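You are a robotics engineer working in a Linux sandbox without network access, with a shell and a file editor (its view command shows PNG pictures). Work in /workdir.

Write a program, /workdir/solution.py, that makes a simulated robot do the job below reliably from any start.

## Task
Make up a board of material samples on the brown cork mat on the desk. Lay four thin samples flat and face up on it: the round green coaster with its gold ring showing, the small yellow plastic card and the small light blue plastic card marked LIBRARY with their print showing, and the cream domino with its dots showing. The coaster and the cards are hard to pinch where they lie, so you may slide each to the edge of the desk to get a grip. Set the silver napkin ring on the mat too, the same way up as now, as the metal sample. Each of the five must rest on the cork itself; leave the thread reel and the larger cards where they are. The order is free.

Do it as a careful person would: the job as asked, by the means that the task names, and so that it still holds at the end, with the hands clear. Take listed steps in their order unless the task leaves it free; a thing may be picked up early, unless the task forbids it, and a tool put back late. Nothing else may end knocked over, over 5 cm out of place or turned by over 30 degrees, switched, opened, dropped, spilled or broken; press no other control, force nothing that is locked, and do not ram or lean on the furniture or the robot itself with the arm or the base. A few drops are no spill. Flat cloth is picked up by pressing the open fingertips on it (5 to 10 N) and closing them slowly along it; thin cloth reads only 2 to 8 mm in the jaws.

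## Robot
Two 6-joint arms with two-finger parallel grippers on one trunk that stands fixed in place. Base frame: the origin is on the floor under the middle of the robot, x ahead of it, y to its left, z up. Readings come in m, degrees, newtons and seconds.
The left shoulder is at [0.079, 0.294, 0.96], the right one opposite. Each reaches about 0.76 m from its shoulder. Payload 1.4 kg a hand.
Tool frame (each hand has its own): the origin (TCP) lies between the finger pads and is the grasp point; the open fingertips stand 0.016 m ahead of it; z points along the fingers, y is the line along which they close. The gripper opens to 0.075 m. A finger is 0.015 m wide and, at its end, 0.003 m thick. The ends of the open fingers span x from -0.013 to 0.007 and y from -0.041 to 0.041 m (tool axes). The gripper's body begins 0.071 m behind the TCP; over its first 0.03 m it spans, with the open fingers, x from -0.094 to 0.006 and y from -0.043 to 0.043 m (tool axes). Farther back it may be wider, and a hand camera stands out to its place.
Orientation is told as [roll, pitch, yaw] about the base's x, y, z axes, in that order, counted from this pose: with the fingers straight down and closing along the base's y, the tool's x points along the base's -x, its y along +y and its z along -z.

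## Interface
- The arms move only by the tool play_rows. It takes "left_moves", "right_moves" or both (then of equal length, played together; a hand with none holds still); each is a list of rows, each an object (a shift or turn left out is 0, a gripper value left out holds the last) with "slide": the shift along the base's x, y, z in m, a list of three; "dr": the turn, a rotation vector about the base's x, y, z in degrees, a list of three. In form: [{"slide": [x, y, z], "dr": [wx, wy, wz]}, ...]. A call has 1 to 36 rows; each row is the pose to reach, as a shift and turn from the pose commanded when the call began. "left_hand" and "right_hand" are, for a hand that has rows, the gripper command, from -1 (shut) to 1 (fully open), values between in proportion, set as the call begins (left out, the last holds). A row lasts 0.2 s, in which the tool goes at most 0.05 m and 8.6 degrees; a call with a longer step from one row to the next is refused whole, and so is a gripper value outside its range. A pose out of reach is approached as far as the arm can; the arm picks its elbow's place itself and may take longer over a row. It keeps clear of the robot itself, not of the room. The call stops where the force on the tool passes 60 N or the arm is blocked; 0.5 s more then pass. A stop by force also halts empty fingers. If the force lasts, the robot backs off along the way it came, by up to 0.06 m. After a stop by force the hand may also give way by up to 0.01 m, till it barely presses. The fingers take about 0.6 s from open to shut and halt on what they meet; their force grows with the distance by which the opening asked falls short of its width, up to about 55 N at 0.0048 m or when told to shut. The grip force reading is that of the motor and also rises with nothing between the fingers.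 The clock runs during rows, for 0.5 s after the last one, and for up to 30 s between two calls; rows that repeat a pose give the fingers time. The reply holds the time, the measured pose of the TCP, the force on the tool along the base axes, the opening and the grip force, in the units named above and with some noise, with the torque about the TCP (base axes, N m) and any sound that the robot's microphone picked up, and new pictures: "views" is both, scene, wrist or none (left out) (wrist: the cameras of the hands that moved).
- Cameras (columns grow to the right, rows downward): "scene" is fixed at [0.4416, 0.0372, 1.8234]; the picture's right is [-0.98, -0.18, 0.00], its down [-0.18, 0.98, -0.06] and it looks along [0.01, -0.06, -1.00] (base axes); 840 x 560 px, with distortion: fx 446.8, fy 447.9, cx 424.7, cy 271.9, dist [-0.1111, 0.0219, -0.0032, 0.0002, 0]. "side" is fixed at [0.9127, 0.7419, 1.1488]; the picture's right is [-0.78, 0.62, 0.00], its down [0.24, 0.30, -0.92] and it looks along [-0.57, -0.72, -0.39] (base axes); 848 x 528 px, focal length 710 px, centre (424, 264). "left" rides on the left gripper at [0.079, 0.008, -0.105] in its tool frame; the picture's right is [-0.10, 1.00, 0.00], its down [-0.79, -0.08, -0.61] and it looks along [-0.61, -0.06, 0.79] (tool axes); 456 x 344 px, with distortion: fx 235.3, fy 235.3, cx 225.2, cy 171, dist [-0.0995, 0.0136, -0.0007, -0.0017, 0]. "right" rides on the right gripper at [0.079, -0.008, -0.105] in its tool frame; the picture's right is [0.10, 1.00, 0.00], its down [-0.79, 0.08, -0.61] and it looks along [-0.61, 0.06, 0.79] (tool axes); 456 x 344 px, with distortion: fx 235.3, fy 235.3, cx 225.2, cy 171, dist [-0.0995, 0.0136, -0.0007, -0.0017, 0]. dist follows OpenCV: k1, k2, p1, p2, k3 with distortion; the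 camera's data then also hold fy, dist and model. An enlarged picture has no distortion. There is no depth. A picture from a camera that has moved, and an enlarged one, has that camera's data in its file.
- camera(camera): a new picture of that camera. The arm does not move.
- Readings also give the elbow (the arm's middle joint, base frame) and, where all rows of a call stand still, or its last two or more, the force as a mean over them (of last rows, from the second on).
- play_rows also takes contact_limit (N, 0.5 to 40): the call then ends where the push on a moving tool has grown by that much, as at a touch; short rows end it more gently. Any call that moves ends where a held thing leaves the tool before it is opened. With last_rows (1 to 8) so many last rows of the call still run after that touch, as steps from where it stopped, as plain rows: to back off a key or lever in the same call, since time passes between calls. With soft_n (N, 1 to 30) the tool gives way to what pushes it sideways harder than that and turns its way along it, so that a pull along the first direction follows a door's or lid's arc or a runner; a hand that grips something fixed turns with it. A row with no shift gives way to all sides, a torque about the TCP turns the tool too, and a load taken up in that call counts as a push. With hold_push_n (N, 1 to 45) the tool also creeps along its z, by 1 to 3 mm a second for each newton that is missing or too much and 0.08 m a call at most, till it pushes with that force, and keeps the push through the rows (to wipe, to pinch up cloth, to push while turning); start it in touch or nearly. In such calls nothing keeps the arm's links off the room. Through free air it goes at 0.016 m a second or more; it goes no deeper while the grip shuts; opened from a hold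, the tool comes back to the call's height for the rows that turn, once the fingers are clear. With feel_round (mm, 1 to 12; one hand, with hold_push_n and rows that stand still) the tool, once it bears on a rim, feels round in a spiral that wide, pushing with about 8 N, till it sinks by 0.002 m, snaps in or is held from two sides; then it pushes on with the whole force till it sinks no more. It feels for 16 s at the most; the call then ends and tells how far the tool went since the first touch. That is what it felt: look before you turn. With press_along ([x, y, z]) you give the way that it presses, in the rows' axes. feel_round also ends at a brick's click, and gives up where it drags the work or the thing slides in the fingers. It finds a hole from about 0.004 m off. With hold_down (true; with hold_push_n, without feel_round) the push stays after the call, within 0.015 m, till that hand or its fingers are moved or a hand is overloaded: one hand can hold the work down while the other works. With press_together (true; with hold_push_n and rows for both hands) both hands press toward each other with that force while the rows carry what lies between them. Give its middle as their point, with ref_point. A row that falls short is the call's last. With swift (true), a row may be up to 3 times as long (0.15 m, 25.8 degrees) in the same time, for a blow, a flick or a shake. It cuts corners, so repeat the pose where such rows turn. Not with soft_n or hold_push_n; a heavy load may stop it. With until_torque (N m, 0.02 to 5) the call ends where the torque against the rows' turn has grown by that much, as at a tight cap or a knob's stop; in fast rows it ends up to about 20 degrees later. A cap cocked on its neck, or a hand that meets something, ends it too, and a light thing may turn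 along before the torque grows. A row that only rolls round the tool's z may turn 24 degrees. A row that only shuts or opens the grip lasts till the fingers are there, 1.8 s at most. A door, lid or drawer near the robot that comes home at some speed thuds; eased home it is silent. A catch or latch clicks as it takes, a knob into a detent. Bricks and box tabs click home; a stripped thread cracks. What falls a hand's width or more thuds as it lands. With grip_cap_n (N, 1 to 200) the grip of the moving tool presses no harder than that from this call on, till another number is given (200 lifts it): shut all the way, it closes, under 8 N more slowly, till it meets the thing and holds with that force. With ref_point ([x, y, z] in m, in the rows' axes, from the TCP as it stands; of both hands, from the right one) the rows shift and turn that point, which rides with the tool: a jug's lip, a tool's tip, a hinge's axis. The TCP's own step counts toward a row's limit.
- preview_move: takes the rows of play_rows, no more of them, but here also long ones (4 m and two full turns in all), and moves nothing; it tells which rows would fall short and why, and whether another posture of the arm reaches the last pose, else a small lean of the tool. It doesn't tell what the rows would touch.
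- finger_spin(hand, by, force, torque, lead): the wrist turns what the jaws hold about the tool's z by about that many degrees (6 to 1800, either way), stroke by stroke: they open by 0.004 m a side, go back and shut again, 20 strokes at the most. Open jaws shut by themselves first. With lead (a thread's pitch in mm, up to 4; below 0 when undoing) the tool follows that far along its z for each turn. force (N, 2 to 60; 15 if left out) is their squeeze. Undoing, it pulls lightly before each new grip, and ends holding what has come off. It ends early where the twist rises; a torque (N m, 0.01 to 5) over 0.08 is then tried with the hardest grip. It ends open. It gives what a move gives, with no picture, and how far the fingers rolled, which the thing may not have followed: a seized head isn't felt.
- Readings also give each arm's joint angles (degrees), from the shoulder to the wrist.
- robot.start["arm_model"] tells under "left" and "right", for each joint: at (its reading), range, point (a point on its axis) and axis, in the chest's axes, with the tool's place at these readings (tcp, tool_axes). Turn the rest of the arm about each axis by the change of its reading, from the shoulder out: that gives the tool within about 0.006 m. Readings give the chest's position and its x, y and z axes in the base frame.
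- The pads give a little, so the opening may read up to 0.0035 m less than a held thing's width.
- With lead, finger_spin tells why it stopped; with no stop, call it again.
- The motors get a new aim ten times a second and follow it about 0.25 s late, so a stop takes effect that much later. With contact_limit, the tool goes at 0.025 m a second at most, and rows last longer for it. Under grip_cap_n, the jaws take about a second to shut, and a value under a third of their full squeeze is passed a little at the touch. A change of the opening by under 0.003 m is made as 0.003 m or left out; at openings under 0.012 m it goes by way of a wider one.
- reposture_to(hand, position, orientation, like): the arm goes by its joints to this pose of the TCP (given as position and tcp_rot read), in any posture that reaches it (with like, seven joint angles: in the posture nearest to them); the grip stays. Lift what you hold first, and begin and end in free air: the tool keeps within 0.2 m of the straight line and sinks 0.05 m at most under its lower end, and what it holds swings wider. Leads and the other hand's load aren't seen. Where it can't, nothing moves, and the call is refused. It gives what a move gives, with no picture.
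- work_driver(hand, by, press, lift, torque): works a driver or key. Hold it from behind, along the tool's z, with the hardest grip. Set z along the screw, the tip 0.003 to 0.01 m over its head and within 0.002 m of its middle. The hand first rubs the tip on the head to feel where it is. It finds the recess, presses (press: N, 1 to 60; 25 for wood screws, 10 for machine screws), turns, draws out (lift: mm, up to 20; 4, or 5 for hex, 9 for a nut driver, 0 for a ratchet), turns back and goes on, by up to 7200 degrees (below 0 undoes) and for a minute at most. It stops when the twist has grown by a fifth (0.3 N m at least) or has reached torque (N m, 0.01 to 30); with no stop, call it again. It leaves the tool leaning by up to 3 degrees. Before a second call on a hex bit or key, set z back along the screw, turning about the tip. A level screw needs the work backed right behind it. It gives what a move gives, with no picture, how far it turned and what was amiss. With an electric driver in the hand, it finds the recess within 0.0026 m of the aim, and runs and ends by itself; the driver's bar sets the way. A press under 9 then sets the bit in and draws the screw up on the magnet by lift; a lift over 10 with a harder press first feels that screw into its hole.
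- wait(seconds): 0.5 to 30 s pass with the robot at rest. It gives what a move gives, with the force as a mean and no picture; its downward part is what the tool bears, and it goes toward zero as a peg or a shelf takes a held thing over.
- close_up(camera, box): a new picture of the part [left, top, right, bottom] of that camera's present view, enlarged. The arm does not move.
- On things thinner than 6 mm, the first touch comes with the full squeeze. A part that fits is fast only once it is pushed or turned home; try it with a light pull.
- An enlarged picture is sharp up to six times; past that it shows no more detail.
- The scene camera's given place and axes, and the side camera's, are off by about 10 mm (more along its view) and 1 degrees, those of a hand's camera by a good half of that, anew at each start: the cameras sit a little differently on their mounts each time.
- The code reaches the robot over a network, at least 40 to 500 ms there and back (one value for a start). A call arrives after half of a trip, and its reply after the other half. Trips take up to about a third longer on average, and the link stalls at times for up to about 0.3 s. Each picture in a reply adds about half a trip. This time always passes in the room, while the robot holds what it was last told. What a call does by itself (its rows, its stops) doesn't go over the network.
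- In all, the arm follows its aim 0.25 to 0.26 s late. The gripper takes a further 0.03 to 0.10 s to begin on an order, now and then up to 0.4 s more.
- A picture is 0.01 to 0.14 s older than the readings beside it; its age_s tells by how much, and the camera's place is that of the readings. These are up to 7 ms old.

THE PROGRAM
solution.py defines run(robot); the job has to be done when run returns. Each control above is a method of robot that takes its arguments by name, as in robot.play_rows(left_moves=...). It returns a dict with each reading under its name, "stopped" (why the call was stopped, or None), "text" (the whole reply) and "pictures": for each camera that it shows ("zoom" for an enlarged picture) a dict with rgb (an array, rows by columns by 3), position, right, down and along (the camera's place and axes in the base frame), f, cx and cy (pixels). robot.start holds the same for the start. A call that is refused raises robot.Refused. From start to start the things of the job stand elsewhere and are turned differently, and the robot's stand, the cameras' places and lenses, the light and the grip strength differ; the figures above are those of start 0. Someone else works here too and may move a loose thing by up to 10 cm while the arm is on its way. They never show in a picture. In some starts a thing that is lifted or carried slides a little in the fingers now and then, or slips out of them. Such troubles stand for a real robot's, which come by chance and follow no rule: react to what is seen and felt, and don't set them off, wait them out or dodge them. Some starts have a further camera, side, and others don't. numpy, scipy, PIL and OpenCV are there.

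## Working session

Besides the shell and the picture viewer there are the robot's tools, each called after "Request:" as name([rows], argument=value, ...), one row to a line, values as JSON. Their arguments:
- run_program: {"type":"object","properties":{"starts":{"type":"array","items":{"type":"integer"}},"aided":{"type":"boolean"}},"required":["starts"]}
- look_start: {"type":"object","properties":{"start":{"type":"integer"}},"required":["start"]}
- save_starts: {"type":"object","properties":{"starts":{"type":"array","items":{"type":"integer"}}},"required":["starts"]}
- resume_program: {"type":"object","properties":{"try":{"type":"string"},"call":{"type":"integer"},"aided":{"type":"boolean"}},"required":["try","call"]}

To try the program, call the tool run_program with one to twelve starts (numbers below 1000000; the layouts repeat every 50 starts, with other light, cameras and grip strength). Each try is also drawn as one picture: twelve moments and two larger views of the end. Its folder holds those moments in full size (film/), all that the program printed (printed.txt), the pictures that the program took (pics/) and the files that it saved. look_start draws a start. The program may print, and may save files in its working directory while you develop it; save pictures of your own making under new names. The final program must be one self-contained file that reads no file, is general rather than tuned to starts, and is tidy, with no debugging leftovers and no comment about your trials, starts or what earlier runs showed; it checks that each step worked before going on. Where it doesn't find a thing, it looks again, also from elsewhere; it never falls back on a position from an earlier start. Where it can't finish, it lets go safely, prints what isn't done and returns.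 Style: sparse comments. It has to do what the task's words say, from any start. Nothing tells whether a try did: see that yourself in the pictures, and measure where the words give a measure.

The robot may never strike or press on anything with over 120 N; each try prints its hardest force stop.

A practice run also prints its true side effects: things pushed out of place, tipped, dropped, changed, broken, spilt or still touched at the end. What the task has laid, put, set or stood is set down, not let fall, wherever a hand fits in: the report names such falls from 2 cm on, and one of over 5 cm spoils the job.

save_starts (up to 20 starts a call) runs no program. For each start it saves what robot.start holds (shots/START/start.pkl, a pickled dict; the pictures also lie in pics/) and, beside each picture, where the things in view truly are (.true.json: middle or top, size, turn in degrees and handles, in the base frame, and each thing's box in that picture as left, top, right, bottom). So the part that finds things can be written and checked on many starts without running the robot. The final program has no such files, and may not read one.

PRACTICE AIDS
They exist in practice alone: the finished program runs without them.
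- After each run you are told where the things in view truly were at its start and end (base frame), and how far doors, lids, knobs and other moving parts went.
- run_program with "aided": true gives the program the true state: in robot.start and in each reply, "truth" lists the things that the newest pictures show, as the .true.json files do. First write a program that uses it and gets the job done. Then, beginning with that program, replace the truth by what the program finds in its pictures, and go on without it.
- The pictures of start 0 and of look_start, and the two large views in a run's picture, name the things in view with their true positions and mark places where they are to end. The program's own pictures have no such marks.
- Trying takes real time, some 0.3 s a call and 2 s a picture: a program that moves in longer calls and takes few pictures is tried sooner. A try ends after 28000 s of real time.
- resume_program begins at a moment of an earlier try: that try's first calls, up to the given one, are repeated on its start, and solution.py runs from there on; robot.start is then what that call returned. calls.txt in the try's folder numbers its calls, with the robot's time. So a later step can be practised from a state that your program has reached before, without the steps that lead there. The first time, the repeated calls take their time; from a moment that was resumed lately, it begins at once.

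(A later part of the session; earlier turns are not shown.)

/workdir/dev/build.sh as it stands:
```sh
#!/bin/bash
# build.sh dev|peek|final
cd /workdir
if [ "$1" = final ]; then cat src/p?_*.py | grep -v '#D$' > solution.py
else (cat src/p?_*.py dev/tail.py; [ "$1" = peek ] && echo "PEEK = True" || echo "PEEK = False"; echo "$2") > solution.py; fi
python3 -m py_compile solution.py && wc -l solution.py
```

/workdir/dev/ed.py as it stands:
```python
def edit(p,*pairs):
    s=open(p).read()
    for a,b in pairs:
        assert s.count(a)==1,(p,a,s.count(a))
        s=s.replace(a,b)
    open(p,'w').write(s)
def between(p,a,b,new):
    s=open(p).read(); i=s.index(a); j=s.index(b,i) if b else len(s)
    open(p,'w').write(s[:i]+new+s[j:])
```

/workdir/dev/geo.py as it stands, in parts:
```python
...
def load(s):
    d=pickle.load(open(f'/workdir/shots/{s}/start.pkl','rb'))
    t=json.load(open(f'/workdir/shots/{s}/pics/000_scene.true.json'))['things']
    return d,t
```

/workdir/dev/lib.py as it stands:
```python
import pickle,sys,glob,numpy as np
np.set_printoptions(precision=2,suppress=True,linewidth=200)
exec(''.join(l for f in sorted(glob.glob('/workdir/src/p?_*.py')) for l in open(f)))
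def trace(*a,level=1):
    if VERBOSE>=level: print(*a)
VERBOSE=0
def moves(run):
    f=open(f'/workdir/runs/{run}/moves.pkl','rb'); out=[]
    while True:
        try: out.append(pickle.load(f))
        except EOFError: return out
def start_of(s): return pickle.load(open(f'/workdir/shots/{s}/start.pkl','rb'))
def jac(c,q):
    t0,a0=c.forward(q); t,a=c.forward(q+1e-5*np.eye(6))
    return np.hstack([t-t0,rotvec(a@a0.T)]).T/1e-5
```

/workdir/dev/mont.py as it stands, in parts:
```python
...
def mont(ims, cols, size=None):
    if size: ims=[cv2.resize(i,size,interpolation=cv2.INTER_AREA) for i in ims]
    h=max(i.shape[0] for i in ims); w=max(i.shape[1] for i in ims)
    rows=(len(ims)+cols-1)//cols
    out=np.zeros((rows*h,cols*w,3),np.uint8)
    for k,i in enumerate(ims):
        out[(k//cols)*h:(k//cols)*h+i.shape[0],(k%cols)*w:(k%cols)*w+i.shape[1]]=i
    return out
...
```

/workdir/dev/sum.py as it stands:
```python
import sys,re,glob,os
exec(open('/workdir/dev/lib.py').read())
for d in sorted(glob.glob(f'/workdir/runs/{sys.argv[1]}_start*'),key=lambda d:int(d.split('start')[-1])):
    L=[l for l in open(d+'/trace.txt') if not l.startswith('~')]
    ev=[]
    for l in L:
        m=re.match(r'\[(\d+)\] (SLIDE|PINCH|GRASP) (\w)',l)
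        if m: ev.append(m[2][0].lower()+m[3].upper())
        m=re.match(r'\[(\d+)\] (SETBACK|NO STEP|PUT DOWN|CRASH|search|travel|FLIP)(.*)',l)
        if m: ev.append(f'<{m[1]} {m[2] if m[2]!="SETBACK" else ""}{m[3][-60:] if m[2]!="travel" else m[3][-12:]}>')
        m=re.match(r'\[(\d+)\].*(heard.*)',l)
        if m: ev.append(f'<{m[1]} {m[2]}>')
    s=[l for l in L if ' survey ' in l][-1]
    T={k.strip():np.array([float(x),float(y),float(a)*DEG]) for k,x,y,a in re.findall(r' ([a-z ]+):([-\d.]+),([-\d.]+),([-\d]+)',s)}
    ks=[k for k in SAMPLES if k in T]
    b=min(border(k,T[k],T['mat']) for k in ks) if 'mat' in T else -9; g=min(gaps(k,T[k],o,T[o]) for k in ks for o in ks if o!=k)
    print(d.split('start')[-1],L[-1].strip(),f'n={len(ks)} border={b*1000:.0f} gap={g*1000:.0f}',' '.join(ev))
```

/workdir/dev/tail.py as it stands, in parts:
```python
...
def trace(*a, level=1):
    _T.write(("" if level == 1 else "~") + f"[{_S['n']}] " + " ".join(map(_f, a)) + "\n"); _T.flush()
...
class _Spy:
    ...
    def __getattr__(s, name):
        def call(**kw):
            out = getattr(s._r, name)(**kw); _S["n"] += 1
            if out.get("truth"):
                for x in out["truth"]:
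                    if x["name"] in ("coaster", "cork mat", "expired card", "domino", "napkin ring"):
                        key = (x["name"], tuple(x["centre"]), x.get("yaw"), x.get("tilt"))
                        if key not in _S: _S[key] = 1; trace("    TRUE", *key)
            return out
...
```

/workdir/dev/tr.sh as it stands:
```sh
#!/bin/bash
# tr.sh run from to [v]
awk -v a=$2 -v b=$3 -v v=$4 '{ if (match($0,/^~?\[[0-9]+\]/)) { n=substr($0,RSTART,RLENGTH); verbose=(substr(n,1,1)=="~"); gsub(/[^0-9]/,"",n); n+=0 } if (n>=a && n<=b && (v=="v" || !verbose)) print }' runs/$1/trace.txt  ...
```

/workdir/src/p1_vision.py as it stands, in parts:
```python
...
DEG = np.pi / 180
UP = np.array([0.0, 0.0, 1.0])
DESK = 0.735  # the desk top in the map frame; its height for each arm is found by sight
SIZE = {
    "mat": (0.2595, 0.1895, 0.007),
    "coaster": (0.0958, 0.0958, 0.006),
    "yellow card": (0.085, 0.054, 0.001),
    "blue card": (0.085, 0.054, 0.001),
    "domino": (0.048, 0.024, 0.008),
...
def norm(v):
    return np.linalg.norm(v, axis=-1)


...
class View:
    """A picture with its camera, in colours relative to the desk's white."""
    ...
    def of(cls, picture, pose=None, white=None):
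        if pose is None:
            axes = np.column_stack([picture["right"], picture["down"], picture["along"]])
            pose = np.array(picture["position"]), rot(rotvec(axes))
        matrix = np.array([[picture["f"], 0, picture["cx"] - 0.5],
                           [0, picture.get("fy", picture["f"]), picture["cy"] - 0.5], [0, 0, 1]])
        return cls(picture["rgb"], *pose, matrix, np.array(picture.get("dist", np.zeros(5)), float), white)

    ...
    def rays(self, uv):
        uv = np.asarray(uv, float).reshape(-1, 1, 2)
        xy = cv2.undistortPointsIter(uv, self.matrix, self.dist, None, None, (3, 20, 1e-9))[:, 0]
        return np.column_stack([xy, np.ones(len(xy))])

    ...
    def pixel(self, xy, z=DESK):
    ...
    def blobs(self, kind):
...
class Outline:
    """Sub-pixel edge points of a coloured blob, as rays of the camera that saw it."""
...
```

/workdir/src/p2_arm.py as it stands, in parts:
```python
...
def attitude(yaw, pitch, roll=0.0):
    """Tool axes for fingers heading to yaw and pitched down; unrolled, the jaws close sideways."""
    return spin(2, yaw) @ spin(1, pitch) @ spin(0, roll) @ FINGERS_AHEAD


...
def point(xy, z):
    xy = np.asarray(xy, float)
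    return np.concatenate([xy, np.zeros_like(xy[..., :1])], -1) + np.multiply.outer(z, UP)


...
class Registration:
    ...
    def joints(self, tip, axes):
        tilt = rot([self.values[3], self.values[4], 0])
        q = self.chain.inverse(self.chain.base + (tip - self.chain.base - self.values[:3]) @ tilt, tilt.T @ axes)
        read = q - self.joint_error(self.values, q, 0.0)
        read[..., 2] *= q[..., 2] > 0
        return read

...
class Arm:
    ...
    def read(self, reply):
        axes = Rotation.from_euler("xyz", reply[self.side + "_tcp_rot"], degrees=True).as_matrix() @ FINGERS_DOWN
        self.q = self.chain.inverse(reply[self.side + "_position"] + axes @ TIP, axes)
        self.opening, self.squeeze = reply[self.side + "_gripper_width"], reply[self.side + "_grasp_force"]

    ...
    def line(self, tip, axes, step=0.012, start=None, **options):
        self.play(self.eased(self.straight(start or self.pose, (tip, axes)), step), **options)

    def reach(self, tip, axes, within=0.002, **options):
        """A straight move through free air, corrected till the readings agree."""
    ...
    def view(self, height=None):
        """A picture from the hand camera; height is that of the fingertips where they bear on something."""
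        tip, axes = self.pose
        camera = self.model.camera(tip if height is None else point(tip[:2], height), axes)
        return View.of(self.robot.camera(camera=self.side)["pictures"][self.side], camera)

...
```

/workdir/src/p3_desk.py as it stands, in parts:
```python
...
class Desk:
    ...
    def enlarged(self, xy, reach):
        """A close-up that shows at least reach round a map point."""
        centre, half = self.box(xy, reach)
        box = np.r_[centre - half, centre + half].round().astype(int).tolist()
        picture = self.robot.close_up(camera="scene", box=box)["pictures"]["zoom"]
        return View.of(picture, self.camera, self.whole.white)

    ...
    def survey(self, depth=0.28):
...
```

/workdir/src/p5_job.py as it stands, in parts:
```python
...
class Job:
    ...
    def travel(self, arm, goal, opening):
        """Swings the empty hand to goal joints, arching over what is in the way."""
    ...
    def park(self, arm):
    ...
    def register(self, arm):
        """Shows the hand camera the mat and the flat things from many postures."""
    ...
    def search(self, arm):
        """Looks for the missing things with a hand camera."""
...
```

View /workdir/runs/010_start12/film.png

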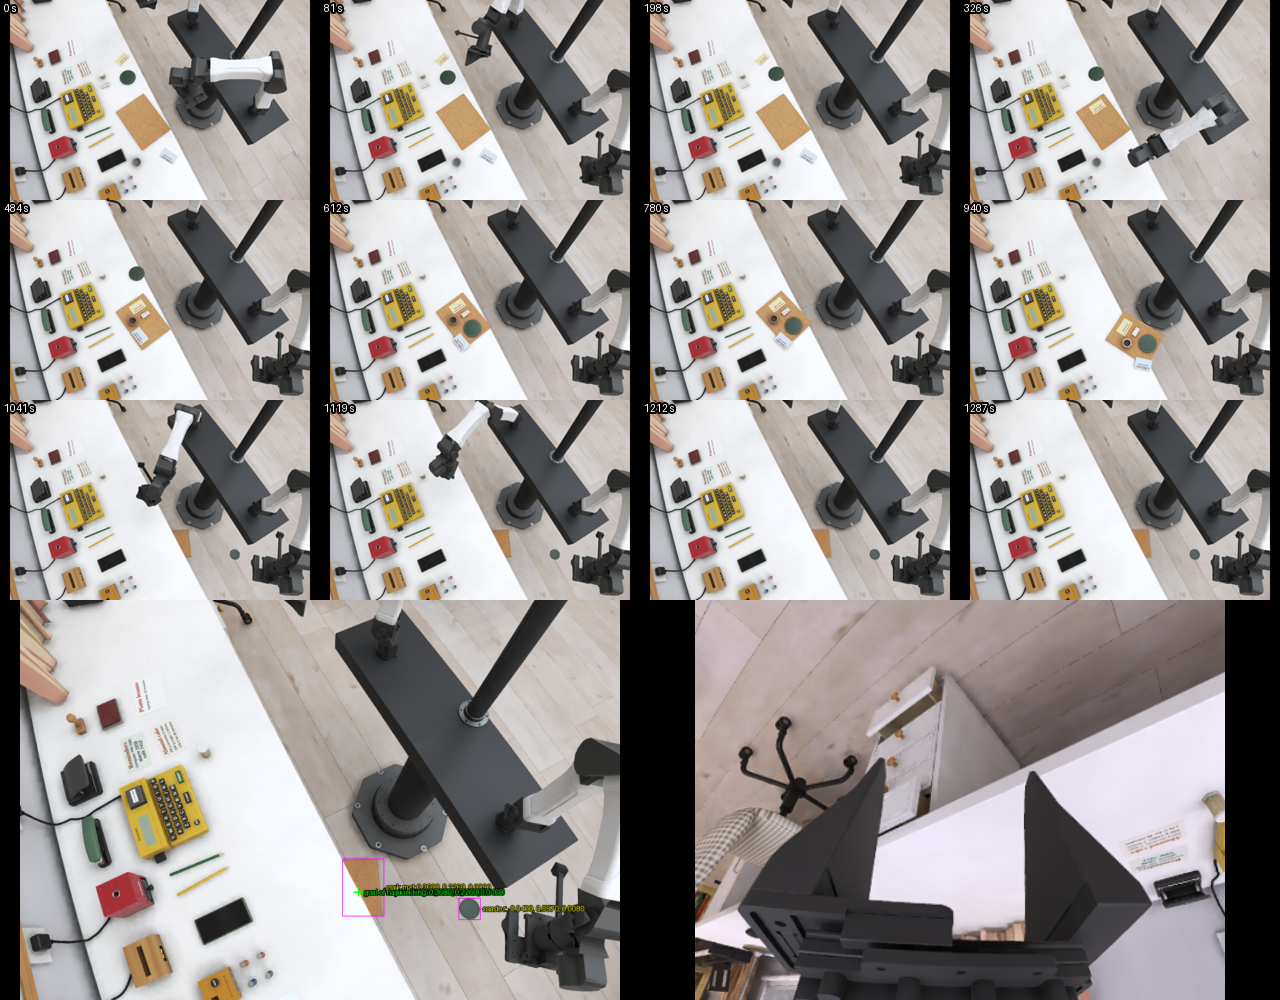

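```bash
cd /workdir && sed -i 's/g=min(gaps(k,T\[k\],o,T\[o\]) for k in ks for o in ks if o!=k)/g=min((gaps(k,T[k],o,T[o]) for k in ks for o in ks if o!=k),default=-9)/; s/b=min(border(k,T\[k\],T\[.mat.\]) for k in ks)/b=min((border(k,T[k],T["mat"]) for k in ks),default=-9)/' dev/sum.py && cat > dev/s.sh <<'E'
#!/bin/bash
python3 dev/sum.py $1 | sed -E "s/ the ([a-z ]+) isn't where it was/?\1/g; s/the [a-z]+ arm stopped short: out of reach/OOR/g; s/<[0-9]+ search[^>]*>/s/g; s/[^0-9<]*commanded pose is now the measured one/ STOP/g" | cut -c1-700
E
chmod +x dev/s.sh; dev/s.sh 010 | tail -6; grep -E "SLIDE|PINCH|SET |GRASP|TRUE cork" runs/010_start12/trace.txt | sed -E 's/  +/ /g' | awk '/TRUE cork/{l=$0;next}{if(l)print l; l=""; print}' | cut -c1-130 | head -60
```

```text
12 [814] cpu 114.38 n=1 border=-9000 gap=-9000 sC <62 ?coaster> sC sC <97 ?coaster> sC sC <130 ?coaster> sY pY sB sB pB gD gR sC sC <315 ?coaster> sC sC pC sB sB <417 ?blue card> sB sB sB <478 ?blue card> sB sB <515 ?blue card> sB sB <552 ?blue card> sB sB <589 ?blue card> sB sB <626 ?blue card> sB sB <668 heard: thud, thud, thud> <669 heard: thud> s s s s s s s s s s s s s s s s s s s s s s s s s s s s s s s s s s s s s s s s s s s s s s s s
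13 [245] cpu 35.06 n=5 border=6 gap=19 sC <64 ?coaster> sC pC sY pY sB pB gD gR
14 [270] cpu 40.29 n=5 border=4 gap=8 sC <56 ?coaster> sC <67 ?coaster> sC pC sY sY pY sB sB pB gD gR
15 [306] cpu 37.87 n=5 border=7 gap=11 sC <66 ?coaster> sC pC sY pY sB pB sB gD gR <274 ?ring> gR
16 [350] cpu 50.37 n=5 border=9 gap=16 sC <60 ?coaster> sC pC sY <113 ?yellow card> sY pY sB pB <189 STOP> pB <204  the blue card isn't in the fingers> sB pB <234 STOP> gD <243 ?domino> gD gR pB <296 STOP> pB <308 STOP> <310 travel 24.0 0.0055> pB <320 STOP> <322 travelh 18.0 0.005> pB
17 [235] cpu 32.8 n=5 border=6 gap=13 sC pC sY <106 ?yellow card> sY pY sB pB gD gR
[1] TRUE cork mat (0.578, 0.051, 0.743) -81.0 0
[56] SLIDE coaster right [ 0.5234 -0.2449 0.4532 -0.2431] [10. 70. 0.] -0.0054
[69] SLIDE coaster right [ 0.5234 -0.2449 0.4532 -0.2431] [10. 70. 0.] -0.0066
[91] SLIDE coaster right [ 0.4788 -0.2443 0.4532 -0.2436] [10. 70. 0.] -0.0033
[104] SLIDE coaster right [ 0.4788 -0.2443 0.4532 -0.2436] [10. 70. 0.] -0.0033
[124] SLIDE coaster right [ 0.468 -0.2435 0.4532 -0.2431] [10. 70. 0.] -0.0018
[137] SLIDE yellow card right [ 0.5007 -0.3783 0.4516 -0.3771] [-10. 70. 0.] -0.0125
[159] PINCH yellow card right depth 0.0222 bite 0.0235 10.0 0.4097 [-35.12 -20.1 112.83 -66.85 64.34 68.01]
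[170] SET yellow card [ 0.5351 -0.053 0.1015] 54.0 [ 28.87 -41.01 103.7 -30.36 -11.1 98.38]
[181] SLIDE blue card left [0.5251 0.2684 0.4638 0.3 ] [ 0. 70. 0.] -0.0126
[203] SLIDE blue card left [0.4788 0.2913 0.4633 0.2917] [ 0. 70. 0.] -0.0092
[223] PINCH blue card left depth 0.012 bite 0.0295 10.0 0.818 [ 28.46 -18.73 111.73 -70.08 -60.8 -69.98]
[234] SET blue card [0.6 0.11 1.73] 54.0 [ -1.08 -27.22 66.56 4.99 -43.39 -56.95]
[245] GRASP domino right 0.024 46.0 -1.11 [ 6.64 -21.26 44.22 25.36 -8.08 10.3 ]
[255] SET domino [ 0.53 0.01 -3.01] 46.0 [ 37.71 -30.35 59.6 22.4 -18.98 23.82]
[258] TRUE cork mat (0.579, 0.049, 0.743) -81.0 0
[266] GRASP ring left 0.045 44.0 -1.31 [ -5.44 -16.8 34.77 27.85 -1.28 1.51]
[276] SET ring [ 0.61 0.02 -6.57] 44.0 [-24.88 -22.9 45.31 23.46 0.64 -0.82]
[287] SLIDE coaster right [ 0.4681 -0.2435 0.4532 -0.2431] [10. 70. 0.] -0.0018
[309] SLIDE coaster right [ 0.4647 -0.2434 0.4532 -0.2431] [10. 70. 0.] -0.0014
[322] SLIDE coaster right [ 0.4648 -0.2435 0.4532 -0.2432] [10. 70. 0.] -0.0014
[342] SLIDE coaster right [ 0.4633 -0.2434 0.4532 -0.2431] [10. 70. 0.] -0.0013
[362] PINCH coaster right depth 0.0246 bite 0.0182 10.0 0.5042 [ 37.29 -20.54 113.21 -68.92 -59.92 -69.4 ]
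[373] SET coaster [0.52 0.09 2.54] 54.0 [ 47.89 -32.66 79.48 -14.3 -14.03 -79.3 ]
[386] SLIDE blue card left [0.6214 0.1053 0.6306 0.1899 0.4599 0.3345] [-20. 50. 0.] -0.6523
[393] TRUE cork mat (0.574, 0.046, 0.743) -79.0 0
[411] SLIDE blue card left [0.6182 0.137 0.6287 0.1916 0.4592 0.3061] [-10. 50. 0.] -0.4817
[424] SLIDE blue card left [0.6195 0.1372 0.6293 0.1918 0.4592 0.3063] [-10. 50. 0.] -0.4934
[448] SLIDE blue card left [0.6196 0.1361 0.6293 0.1906 0.4591 0.3052] [-10. 50. 0.] -0.4975
[455] TRUE cork mat (0.57, 0.041, 0.743) -77.0 0
[472] SLIDE blue card left [0.6112 0.1367 0.625 0.1837 0.4588 0.2906] [-10. 50. 0.] -0.4519
[485] SLIDE blue card left [0.6113 0.1366 0.625 0.1836 0.4588 0.2905] [-10. 50. 0.] -0.4524
[492] TRUE cork mat (0.566, 0.037, 0.743) -75.0 0
[509] SLIDE blue card left [0.6055 0.1343 0.5933 0.2187 0.4612 0.303 ] [-10. 50. 0.] -0.4552
[522] SLIDE blue card left [0.6052 0.1343 0.5932 0.2186 0.4612 0.303 ] [-10. 50. 0.] -0.4552
[529] TRUE cork mat (0.564, 0.035, 0.743) -74.0 0
[546] SLIDE blue card left [0.6043 0.138 0.5946 0.1848 0.4648 0.2916] [-10. 50. 0.] -0.4489
[559] SLIDE blue card left [0.6042 0.138 0.5945 0.1848 0.4648 0.2916] [-10. 50. 0.] -0.4487
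[566] TRUE cork mat (0.562, 0.033, 0.743) -73.0 0
[583] SLIDE blue card left [0.6026 0.1367 0.5954 0.1834 0.4682 0.3501] [-10. 55. 0.] -0.4491
[596] SLIDE blue card left [0.6025 0.1367 0.5954 0.1835 0.4682 0.3502] [-10. 55. 0.] -0.4482
[611] TRUE cork mat (0.467, 0.216, 0.743) -60.0 0
[620] SLIDE blue card left [0.4761 0.3383 0.4708 0.3684] [10. 70. 0.] -0.0097
[633] SLIDE blue card left [0.4753 0.3385 0.4708 0.3686] [10. 70. 0.] -0.009
[644] TRUE cork mat (0.465, 0.24, 0.743) -60.0 0
[653] SLIDE blue card left [0.472 0.3654 0.4718 0.4104] [10. 70. 0.] -0.0288
```

```bash
cd /workdir && dev/tr.sh 010_start12 56 135 | grep -v survey | cut -c1-150; grep -E "registered|mount|level" runs/010_start12/trace.txt | sed -E 's/  +/ /g'
```

```text
[56] registered [-31.26 -17.04 -5.34] [ 0.17 -1.16 0.2 0.51 0.06 -1.89 -0.95 -0.65 0.03 0.03 0.33 0.09 0.03 -0. 0. 0.08 0.03 -0.21 0.35 -0.25] 41.7
[56] SLIDE coaster right [ 0.5234 -0.2449 0.4532 -0.2431] [10. 70. 0.] -0.0054
[58] sight right [('mat', 94, 0.97), ('coaster', 80, 1.0), ('yellow card', 49, 0.9)] [-0.6846 0.6703 0.7608] [-0.2924 -0.028 -0.449 ]
[58] follow coaster 80 1.0 [ 0.0512 -0.2649 0. ]
[58] there? coaster [ 0.0512 -0.2649]
[59] reached [ 0.5388 -0.2442 0.7504] miss [-0.5499 0.2882 0.0153]
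[61] pressed [-0.36 -0.7 1.56]
[62] follow coaster 74 0.5714 [-1.29 -0.77 0. ]
[62] there? coaster None
[62] SETBACK the coaster isn't where it was
[69] SLIDE coaster right [ 0.5234 -0.2449 0.4532 -0.2431] [10. 70. 0.] -0.0066
[71] sight right [('mat', 94, 1.0), ('coaster', 80, 1.0), ('yellow card', 45, 0.93)] [-0.4871 0.2723 0.1735] [-0.1491 -0.0967 -0.2456]
[71] follow coaster 80 1.0 [ 0.1115 -0.2281 0. ]
[71] there? coaster [ 0.1115 -0.2281]
[72] reached [ 0.5399 -0.245 0.7516] miss [ 0.53 -0.56 1.2 ]
[74] pressed [ 1.11 -1.44 2.16]
[75] follow coaster 75 0.5641 [-1.06 -1. 0. ]
[75] there? coaster None
[76] TRUE coaster (0.52, -0.228, 0.743) -74.0 0
[77] follow coaster 74 0.5584 [3.62 0.39 0. ]
[77] slid [ 5.3 -1.07 1.95] now [ 5.3 -1.07] trail [0. 0.]
[78] TRUE coaster (0.502, -0.228, 0.743) -74.0 0
[79] follow coaster 70 0.5753 [13.67 -0.66 0. ]
[79] slid [ 1.01 -0.82 1.76] now [ 1.01 -0.82] trail [-3.71 0.75]
[81] follow coaster 68 0.5915 [21.11 -1.25 0. ]
[81] slid [ 0.8 -0.23 1.92] now [ 0.8029 -0.2342] trail [-4.41 1.32]
[82] TRUE coaster (0.499, -0.228, 0.743) -74.0 0
[83] follow coaster 67 0.6286 [23.37 -1.39 0. ]
[83] slid [-0.13 -0.07 1.68] now [-0.1325 -0.0675] trail [-4.97 1.49]
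[91] SLIDE coaster right [ 0.4788 -0.2443 0.4532 -0.2436] [10. 70. 0.] -0.0033
[93] sight right [('mat', 104, 1.0), ('coaster', 75, 0.96), ('yellow card', 53, 1.0)] [-0.104 0.2727 -0.0542] [-0.0489 0.0454 0.1127]
[93] follow coaster 75 1.0 [-0.0591 -0.2987 0. ]
[93] there? coaster [-0.0591 -0.2987]
[94] reached [ 0.4938 -0.2439 0.7507] miss [-0.9123 -0.029 0.3616]
[96] pressed [ 0.4 -0.19 1.86]
[97] follow coaster 74 0.5584 [-1.11 -0.33 0. ]
[97] there? coaster None
[97] SETBACK the coaster isn't where it was
[104] SLIDE coaster right [ 0.4788 -0.2443 0.4532 -0.2436] [10. 70. 0.] -0.0033
[106] sight right [('mat', 103, 0.99), ('coaster', 80, 0.99), ('yellow card', 54, 1.0)] [-0.0141 -0.0748 0.0983] [-0.0155 -0.0481 0.054 ]
[106] follow coaster 80 1.0 [-0.1261 -0.1464 0. ]
[106] there? coaster [-0.1261 -0.1464]
[107] reached [ 0.4945 -0.2443 0.7517] miss [-0.26 -0.4 1.37]
[109] pressed [-0.21 -0.7 1.79]
[110] follow coaster 74 0.5844 [-1.22 -0. 0. ]
[110] there? coaster None
[111] TRUE coaster (0.496, -0.228, 0.743) -73.0 0
[112] follow coaster 73 0.5921 [2.73 0.54 0. ]
[112] slid [ 5.68 -1.14 1.7 ] now [ 5.68 -1.14] trail [0. 0.]
[113] TRUE coaster (0.491, -0.227, 0.743) -73.0 0
[114] follow coaster 71 0.6081 [10.03 0.52 0. ]
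[114] slid [ 1.42 -0.65 1.76] now [ 1.42 -0.65] trail [-3.98 0.8 ]
[115] TRUE coaster (0.489, -0.227, 0.743) -73.0 0
[116] follow coaster 71 0.5811 [13.04 -0.03 0. ]
[116] slid [-0.22 0.06 1.83] now [-0.2249 0.063 ] trail [-4.97 1.26]
[117] TRUE coaster (0.488, -0.227, 0.743) -73.0 0
[124] SLIDE coaster right [ 0.468 -0.2435 0.4532 -0.2431] [10. 70. 0.] -0.0018
[126] sight right [('mat', 107, 1.0), ('coaster', 77, 0.96), ('yellow card', 65, 1.0)] [-0.1866 0.0743 0.2261] [-0.0276 0.0086 -0.0755]
[126] follow coaster 77 1.0 [-0.0898 -0.2044 0. ]
[126] there? coaster [-0.0898 -0.2044]
[127] reached [ 0.4829 -0.2432 0.7504] miss [-1.06 -0.11 0.02]
[129] pressed [ 1.03 -0.08 1.64]
[130] follow coaster 61 0.5312 [-1.31 -0.24 0. ]
[130] there? coaster None
[130] SETBACK the coaster isn't where it was
[7] level [-0.1634 0.0829] -0.004
[9] mount left [-4.96 -1.26 -1.11] 0.0012
[32] registered [-30.03 -12.16 -7.87] [ 0.06 -0.83 -0.51 -0.43 0.32 -2.18 0.99 -1.41 0.03 0.03 0.33 0.16 0.03 -0.01 -0. 0.07 0.03 0.19 0.42 0.04] 40.7
[34] mount right [-4.21 -0.41 0.91] 0.0002
[56] registered [-31.26 -17.04 -5.34] [ 0.17 -1.16 0.2 0.51 0.06 -1.89 -0.95 -0.65 0.03 0.03 0.33 0.09 0.03 -0. 0. 0.08 0.03 -0.21 0.35 -0.25] 41.7
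```

```bash
cd /workdir && cat > dev/slides.py <<'E'
import sys,re,glob,numpy as np
np.set_printoptions(precision=1,suppress=True,linewidth=200)
def nums(s): return np.array([float(x) for x in re.findall(r'-?\d+\.?\d*',s)])
for d in sorted(sum((glob.glob(f'/workdir/runs/{a}_start*') for a in sys.argv[1:]),[]),key=lambda d:int(d.split('start')[-1])):
    L=[l for l in open(d+'/trace.txt') if not l.startswith('~')]
    out=[]
    for i,l in enumerate(L):
        m=re.match(r'\[(\d+)\] SLIDE ([a-z ]+) (left|right) \[(.*?)\] \[(.*?)\]',l)
        if not m: continue
        j=next(k for k in range(i,len(L)) if ' survey ' in L[k])
        if any('SETBACK' in x for x in L[i:j]): continue
        st=nums(m[4]).reshape(-1,2); a=nums(m[5])
        e=re.search(m[2]+r':([-\d.]+),([-\d.]+)',L[j])
        if not e: continue
        e=np.array([float(e[1]),float(e[2])])
        p=[nums(x.split('pressed')[1]) for x in L[i:j] if 'pressed' in x]
        out.append(f"{m[2][0]}{np.linalg.norm(st[-1]-st[0])*1000:.0f}:{(e-st[-1])[0]*1000:+.0f}(p{a[1]:.0f}{'R' if a[2] else ''} z{p[0][2] if p else 99:.0f})")
    print(d.split('start')[-1],' '.join(out[:11]))
E
python3 dev/slides.py 008 009 010; ls runs/010_start12/pics | sed -n '30,44p' | tr '\n' ' '
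```

```text
0 c82:+3(p65 z2) y51:+5(p70 z1) y16:+3(p70 z1) b50:+1(p70 z1) d60:+54(p40R z-1) d30:+3(p40R z-1)
1 c83:+1(p70 z1) b79:-3(p70 z1) b14:+1(p60 z2)
2 c73:+3(p70 z2) y176:+23(p70 z1) y27:+1(p70 z1) b40:+1(p70 z-1)
3 c38:+1(p70 z0) y237:+3(p70 z0) y16:-2(p70 z-0) b78:+3(p70 z1)
4 c70:-1(p70 z1) y22:-0(p70 z1) b185:-1(p65 z-1) b14:+1(p60 z1) d30:+14(p45 z1) d30:+3(p45 z1)
5 c78:+1(p70 z1) y144:-1(p70 z1) b99:+2(p70 z1)
6 c46:+3(p70 z0) y213:+0(p60 z1) b64:+1(p70 z-0)
7 c46:+5(p70 z-7) c16:+6(p70 z-7) y90:+27(p70 z-7) y40:+3(p70 z-6) b157:+8(p60 z1) b9:+3(p70 z0) d60:+28(p40R z-15) d30:-1(p45 z-3)
8 c53:+1(p70 z2) y47:+3(p70 z2) b90:-0(p70 z1) d134:+3(p35R z-1)
9 c39:+1(p70 z1) y124:+3(p70 z1) b68:+2(p70 z0)
10 c111:+1(p65 z1) y136:+5(p65 z1) y5:-2(p70 z0) b72:+2(p70 z0) b12:+3(p60 z0)
11 c140:+21(p70 z0) c109:+17(p70 z-0) c94:+13(p70 z0) y78:+1(p70 z0) b71:+1(p70 z1) b18:+2(p65 z-0) c63:+13(p70 z-0) c63:+11(p70 z0) c62:+11(p70 z0) c48:+10(p70 z-0)
12 c70:+26(p70 z2) c26:+15(p70 z2) y49:+2(p70 z2) b69:+15(p70 z1) b16:-2(p70 z1) c15:+12(p70 z1) c12:+10(p70 z1) c10:+7(p70 z1) b280:+158(p50 z1) b233:+161(p50 z0) b233:+152(p50 z-1)
13 c67:+3(p70 z1) y128:+2(p70 z1) b84:+2(p70 z0)
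14 c82:+2(p70 z2) y141:+12(p65 z1) y14:-1(p70 z1) b140:+11(p70 z1) b20:+1(p70 z0)
15 c53:+2(p70 z1) y52:+2(p70 z2) b57:-0(p70 z-1) b14:+2(p55 z1)
16 c86:+2(p70 z2) y134:-0(p70 z1) b125:+1(p70 z1) b41:+1(p70 z1)
17 c109:+1(p55 z1) y28:-2(p70 z1) b162:+3(p70 z-1)
022_left.png 025_left.json 025_left.png 029_left.json 029_left.png 033_left.json 033_left.png 036_scene.json 036_scene.png 037_zoom.json 037_zoom.png 038_zoom.json 038_zoom.png 039_zoom.json 039_zoom.png 
```

```bash
cd /workdir && ls runs/010_start12/pics | grep png | sed -n '36,52p' | tr '\n' ' '; cat dev/mont.py | head -30; sed -n 60,64p runs/010_start12/calls.txt | cut -c1-200
```

```text
069_zoom.png 070_zoom.png 073_right.png 077_right.png 081_scene.png 082_zoom.png 083_zoom.png 084_zoom.png 085_zoom.png 087_right.png 092_right.png 094_right.png 096_right.png 099_right.png 101_right.png 106_scene.png 107_zoom.png import sys, cv2, numpy as np
def mont(ims, cols, size=None):
    if size: ims=[cv2.resize(i,size,interpolation=cv2.INTER_AREA) for i in ims]
    h=max(i.shape[0] for i in ims); w=max(i.shape[1] for i in ims)
    rows=(len(ims)+cols-1)//cols
    out=np.zeros((rows*h,cols*w,3),np.uint8)
    for k,i in enumerate(ims):
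        out[(k//cols)*h:(k//cols)*h+i.shape[0],(k%cols)*w:(k%cols)*w+i.shape[1]]=i
    return out
if __name__=='__main__':
    cv2.imwrite(sys.argv[1],mont([cv2.imread(f) for f in sys.argv[3:]],int(sys.argv[2])))
60 127.1 s play_rows
61 128.3 s play_rows
62 128.3 s camera
63 130.0 s play_rows
64 134.6 s play_rows
```

```bash
cd /workdir && cat > /tmp/a.py <<'E'
exec(open('/workdir/dev/lib.py').read())
import json
sys.path.insert(0,'dev'); from mont import mont
def pic(run,name):
    p=json.load(open(f'runs/{run}/pics/{name}.json')); p['rgb']=cv2.imread(f'runs/{run}/pics/{name}.png')[...,::-1].copy(); return p
ims=[]
for name in ('077_right','099_right'):
    p=pic('010_start12',name); print([k for k in p])
    v=View.of(p if 'f' in p else {**p['camera'],'rgb':p['rgb']})
    im=cv2.resize(p['rgb'][...,::-1],None,fx=1.5,fy=1.5)
    for c in v.blobs('coaster'):
        o=Outline(v,'coaster',c)
        if o.count:
            d=o.rays@v.axes.T; xy=v.origin[:2]+d[:,:2]*(DESK-v.origin[2])/d[:,2:]
            for u in v.pixel(xy): cv2.circle(im,tuple((u*1.5).round().astype(int)),2,(0,0,255),-1)
    ims.append(im)
cv2.imwrite('view/a.png',mont(ims,2))
E
python3 /tmp/a.py
```

```text
['position', 'right', 'down', 'along', 'f', 'cx', 'cy', 'fy', 'dist', 'model', 'age_s', 'rgb']
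['position', 'right', 'down', 'along', 'f', 'cx', 'cy', 'fy', 'dist', 'model', 'age_s', 'rgb']
```

View /workdir/view/a.png

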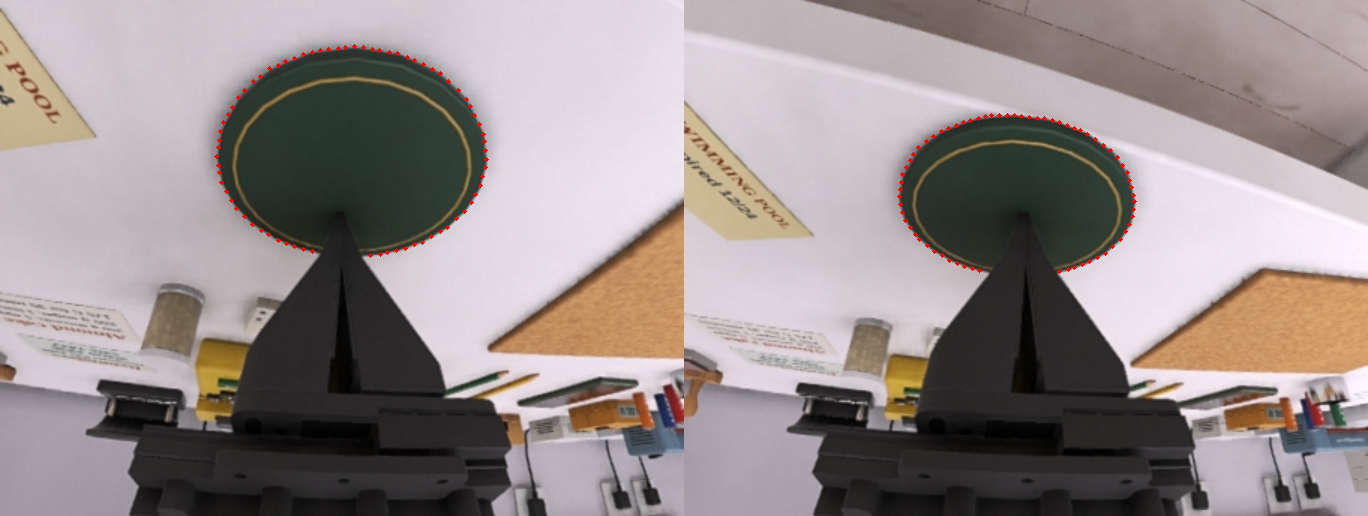

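```bash
cd /workdir && python3 - <<'E'
exec(open('dev/ed.py').read())
edit('dev/tail.py',('''                for x in out["truth"]:
''','''                _S["truth"] = out["truth"]
                for x in out["truth"]:
'''))
E
cat > dev/x_slip.py <<'E'
def _true(name, side=-1):
    return np.array([x["centre"] for x in _S["truth"] if x["name"] == name and x["centre"][1] * side > 0][0])
def _work(self):
    desk, arm = self.desk, self.arms[1]
    for a in self.arms: self.park(a)
    desk.survey(); self.register(arm)
    for kind, name in (("coaster", "coaster"), ("yellow card", "expired card")):
        home = desk.things[kind].copy()
        arm.view(); desk.enlarged(home[:2], 0.2); shift = home[:2] - _true(name)[:2]
        for force, step, pitch, roll, opening in TESTS:
            pose = _true(name)[:2] + shift
            sign = 1 if pose[0] < home[0] else -1
            axes = attitude(10 * DEG, pitch * DEG, roll * DEG)
            tip = point(pose, DESK + SIZE[kind][2] + 0.004 * np.cos(pitch * DEG) + 0.0015)
            self.travel(arm, arm.model.joints(tip + 0.03 * UP, axes), opening)
            arm.reach(tip + 0.006 * UP, axes, within=0.003); arm.line(tip, axes, step=0.004)
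            down = -force * UP
            arm.line(tip - 0.0001 * UP, axes, start=(tip, axes), push=down)
            arm.view()
            a, b = arm.pose[0], _true(name)
            d = np.array([sign, 0, 0.0])
            arm.line(tip + 0.04 * d, axes, step=step, start=(tip, axes), push=down + 0.3 * force * d)
            trace("TEST", kind, force, step, pitch, roll, opening, "finger", (arm.pose[0] - a) * 1000, "slip", (arm.pose[0] - a - _true(name) + b)[:2] * 1000, "z", (a - tip)[2] * 1000)
            arm.line(arm.pose[0] + 0.02 * UP, axes)
TESTS = [(3.5, .008, 70, 0, 0), (3.5, .008, 70, 0, 0), (1.5, .008, 70, 0, 0), (1.5, .008, 70, 0, 0), (8, .008, 70, 0, 0), (8, .008, 70, 0, 0), (3.5, .003, 70, 0, 0), (3.5, .003, 70, 0, 0),
         (3.5, .02, 70, 0, 0), (3.5, .02, 70, 0, 0), (3.5, .008, 88, 0, 0), (3.5, .008, 88, 0, 0), (3.5, .008, 55, 0, 0), (3.5, .008, 55, 0, 0), (3.5, .008, 70, 0, .03), (3.5, .008, 70, 0, .03),
         (3.5, .008, 70, 90, 0), (3.5, .008, 70, 90, 0)]
Job.work = _work
E
dev/build.sh dev "$(cat dev/x_slip.py)"
```

```text
1674 solution.py
```

Request:
run_program(starts=[12], aided=true)

```text
start 12: the program ran to its end; ended at 424 s after 293 calls; force stops 0; side effects: none; picture: runs/011_start12/film.png
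truly, at the start (base frame, m): coaster middle [0.544, -0.228, 0.743], turned -74.0 degrees; cork mat middle [0.578, 0.051, 0.743], turned -81.0 degrees; expired card middle [0.522, -0.361, 0.74], turned 22.0 degrees; expired card middle [0.545, 0.284, 0.74], turned -61.0 degrees; domino middle [0.684, -0.244, 0.744], turned -7.0 degrees; napkin ring middle [0.702, 0.234, 0.754], turned 178.0 degrees
truly, at the end (base frame, m): coaster middle [0.542, -0.229, 0.743], turned -73.0 degrees; cork mat middle [0.578, 0.051, 0.743], turned -81.0 degrees; expired card middle [0.54, -0.362, 0.74], turned 23.0 degrees; expired card middle [0.545, 0.284, 0.74], turned -61.0 degrees; domino middle [0.684, -0.244, 0.744], turned -7.0 degrees; napkin ring middle [0.702, 0.234, 0.754], turned 178.0 degrees; thread reel middle [0.674, -0.3, 0.762], turned 179.0 degrees; recipe card middle [0.761, -0.412, 0.74], turned -88.0 degrees; label printer print button middle [0.769, -0.253, 0.772], slid to -0.0 (shut 0.0, open 0.002); label printer m key middle [0.798, -0.23, 0.772], slid to -0.0 (shut 0.0, open 0.002); label printer clear button middle [0.771, -0.183, 0.772], slid to -0.0 (shut 0.0, open 0.002); label printer l key middle [0.82, -0.264, 0.772], slid to -0.0 (shut 0.0, open 0.002); label printer n key middle [0.798, -0.21, 0.772], slid to -0.0 (shut 0.0, open 0.002); label printer k key middle [0.82, -0.243, 0.772], slid to -0.0 (shut 0.0, open 0.002); label printer b key middle [0.799, -0.189, 0.772], slid to -0.0 (shut 0.0, open 0.002); label printer j key middle [0.821, -0.223, 0.772], slid to -0.0 (shut 0.0, open 0.002)
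truly, parts that move: label printer power button slides from 0 (shut) to 2 (open) mm: -0 at the start, -0 to -0 on the way, -0 at the end; label printer clear button slides from 0 (shut) to 2 (open) mm: -0 at the start, -0 to -0 on the way, -0 at the end; label printer z key slides from 0 (shut) to 2 (open) mm: -0 at the start, -0 to -0 on the way, -0 at the end; label printer x key slides from 0 (shut) to 2 (open) mm: -0 at the start, -0 to -0 on the way, -0 at the end; label printer print button slides from 0 (shut) to 2 (open) mm: -0 at the start, -0 to -0 on the way, -0 at the end; label printer v key slides from 0 (shut) to 2 (open) mm: -0 at the start, -0 to -0 on the way, -0 at the end; label printer c key slides from 0 (shut) to 2 (open) mm: -0 at the start, -0 to -0 on the way, -0 at the end; label printer b key slides from 0 (shut) to 2 (open) mm: -0 at the start, -0 to -0 on the way, -0 at the end
```

```bash
cd /workdir && grep -E -A12 "CRASH" runs/011_start12/trace.txt; grep TEST runs/011_start12/trace.txt | sed -E 's/  +/ /g'
```

```text
[39] TEST coaster 3.5 0.008 70 0 0 finger [-37.27 -0.74 0.02] slip [-10.27 0.26] z -0.1826
[46] TEST coaster 3.5 0.008 70 0 0 finger [34.25 -0.24 0.23] slip [ 3.25 -2.24] z -0.2595
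[53] TEST coaster 1.5 0.008 70 0 0 finger [-38.5 -1.32 -0. ] slip [-21.5 -0.32] z 0.4277
[60] TEST coaster 1.5 0.008 70 0 0 finger [36.44 1.07 0.34] slip [9.44 0.07] z 0.1244
[67] TEST coaster 8 0.008 70 0 0 finger [-36.28 -1.49 -1.48] slip [-8.28 0.51] z 0.321
[74] TEST coaster 8 0.008 70 0 0 finger [23.27 -0.24 -1.45] slip [ 5.27 -1.24] z -0.0274
[81] TEST coaster 3.5 0.003 70 0 0 finger [-36.77 -0.96 0.04] slip [-28.77 0.04] z -0.0933
[88] TEST coaster 3.5 0.003 70 0 0 finger [32.7 0.59 -0.37] slip [22.7 0.59] z 0.0919
[95] TEST coaster 3.5 0.02 70 0 0 finger [-37. -0.72 0.06] slip [-2. 0.28] z -0.0229
[102] TEST coaster 3.5 0.02 70 0 0 finger [34.63 0.02 0.06] slip [ 1.63 -1.98] z -0.3052
[112] TEST coaster 3.5 0.008 88 0 0 finger [-0.1609 0.4578 -0.5547] slip [-0.1609 0.4578] z 0.0597
[122] TEST coaster 3.5 0.008 88 0 0 finger [ 0.55 1.41 -1.43] slip [0.55 1.41] z 0.9722
[129] TEST coaster 3.5 0.008 55 0 0 finger [-36.55 -1.54 -0.17] slip [-6.55 0.46] z 0.4226
[136] TEST coaster 3.5 0.008 55 0 0 finger [36.72 1.1 0.38] slip [3.72 0.1 ] z 0.1087
[143] TEST coaster 3.5 0.008 70 0 0.03 finger [-37.23 -0.27 0.25] slip [-8.23 0.73] z -0.3022
[150] TEST coaster 3.5 0.008 70 0 0.03 finger [31.91 0.46 -0.11] slip [ 4.91 -0.54] z -0.135
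[157] TEST coaster 3.5 0.008 70 90 0 finger [-39.41 0.25 -0.07] slip [-7.41 1.25] z -1.17
[164] TEST coaster 3.5 0.008 70 90 0 finger [35.7 -0.11 0.44] slip [10.7 -1.11] z -1.48
[173] TEST yellow card 3.5 0.008 70 0 0 finger [-38.69 0.08 -0.28] slip [-6.69 -0.92] z -0.472
[180] TEST yellow card 3.5 0.008 70 0 0 finger [40.22 -0.94 0.35] slip [6.22 0.06] z -0.6381
[187] TEST yellow card 1.5 0.008 70 0 0 finger [-39.21 1.61 -0.08] slip [-22.21 1.61] z -0.1241
[194] TEST yellow card 1.5 0.008 70 0 0 finger [40.41 -1.63 0.12] slip [22.41 -0.63] z -0.3677
[201] TEST yellow card 8 0.008 70 0 0 finger [-40.66 0.29 -0.85] slip [-3.66 -1.71] z -0.5271
[208] TEST yellow card 8 0.008 70 0 0 finger [39.14 -2. -0.44] slip [ 1.14 -0. ] z -0.6285
[215] TEST yellow card 3.5 0.003 70 0 0 finger [-38.61 0.65 -0.36] slip [-3.61 -1.35] z -0.2614
[222] TEST yellow card 3.5 0.003 70 0 0 finger [40.71 -1.63 0.44] slip [1.71 0.37] z -0.7822
[229] TEST yellow card 3.5 0.02 70 0 0 finger [-39.53 0.39 -0.06] slip [-12.53 -0.61] z -0.4017
[236] TEST yellow card 3.5 0.02 70 0 0 finger [38.39 -1.52 0.15] slip [11.39 -0.52] z -0.6106
[243] TEST yellow card 3.5 0.008 88 0 0 finger [-40.21 1.08 0.17] slip [-7.21 -0.92] z -1.08
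[250] TEST yellow card 3.5 0.008 88 0 0 finger [39.43 -1.22 0.12] slip [ 8.43 -0.22] z -1.08
[257] TEST yellow card 3.5 0.008 55 0 0 finger [-38.54 0.05 -0.16] slip [-3.54 0.05] z 0.0331
[264] TEST yellow card 3.5 0.008 55 0 0 finger [40.35 -1.52 0.31] slip [3.35 0.48] z -0.0684
[271] TEST yellow card 3.5 0.008 70 0 0.03 finger [-38.78 0.82 -0.1 ] slip [-6.78 -0.18] z -0.2818
[278] TEST yellow card 3.5 0.008 70 0 0.03 finger [39.96 -0.33 0.54] slip [2.96 0.67] z -0.7852
[285] TEST yellow card 3.5 0.008 70 90 0 finger [-39.8 1.61 -0.12] slip [-3.8 -0.39] z -1.8
[292] TEST yellow card 3.5 0.008 70 90 0 finger [42.63 -0.85 0.46] slip [ 2.63 -0.85] z -1.92
```

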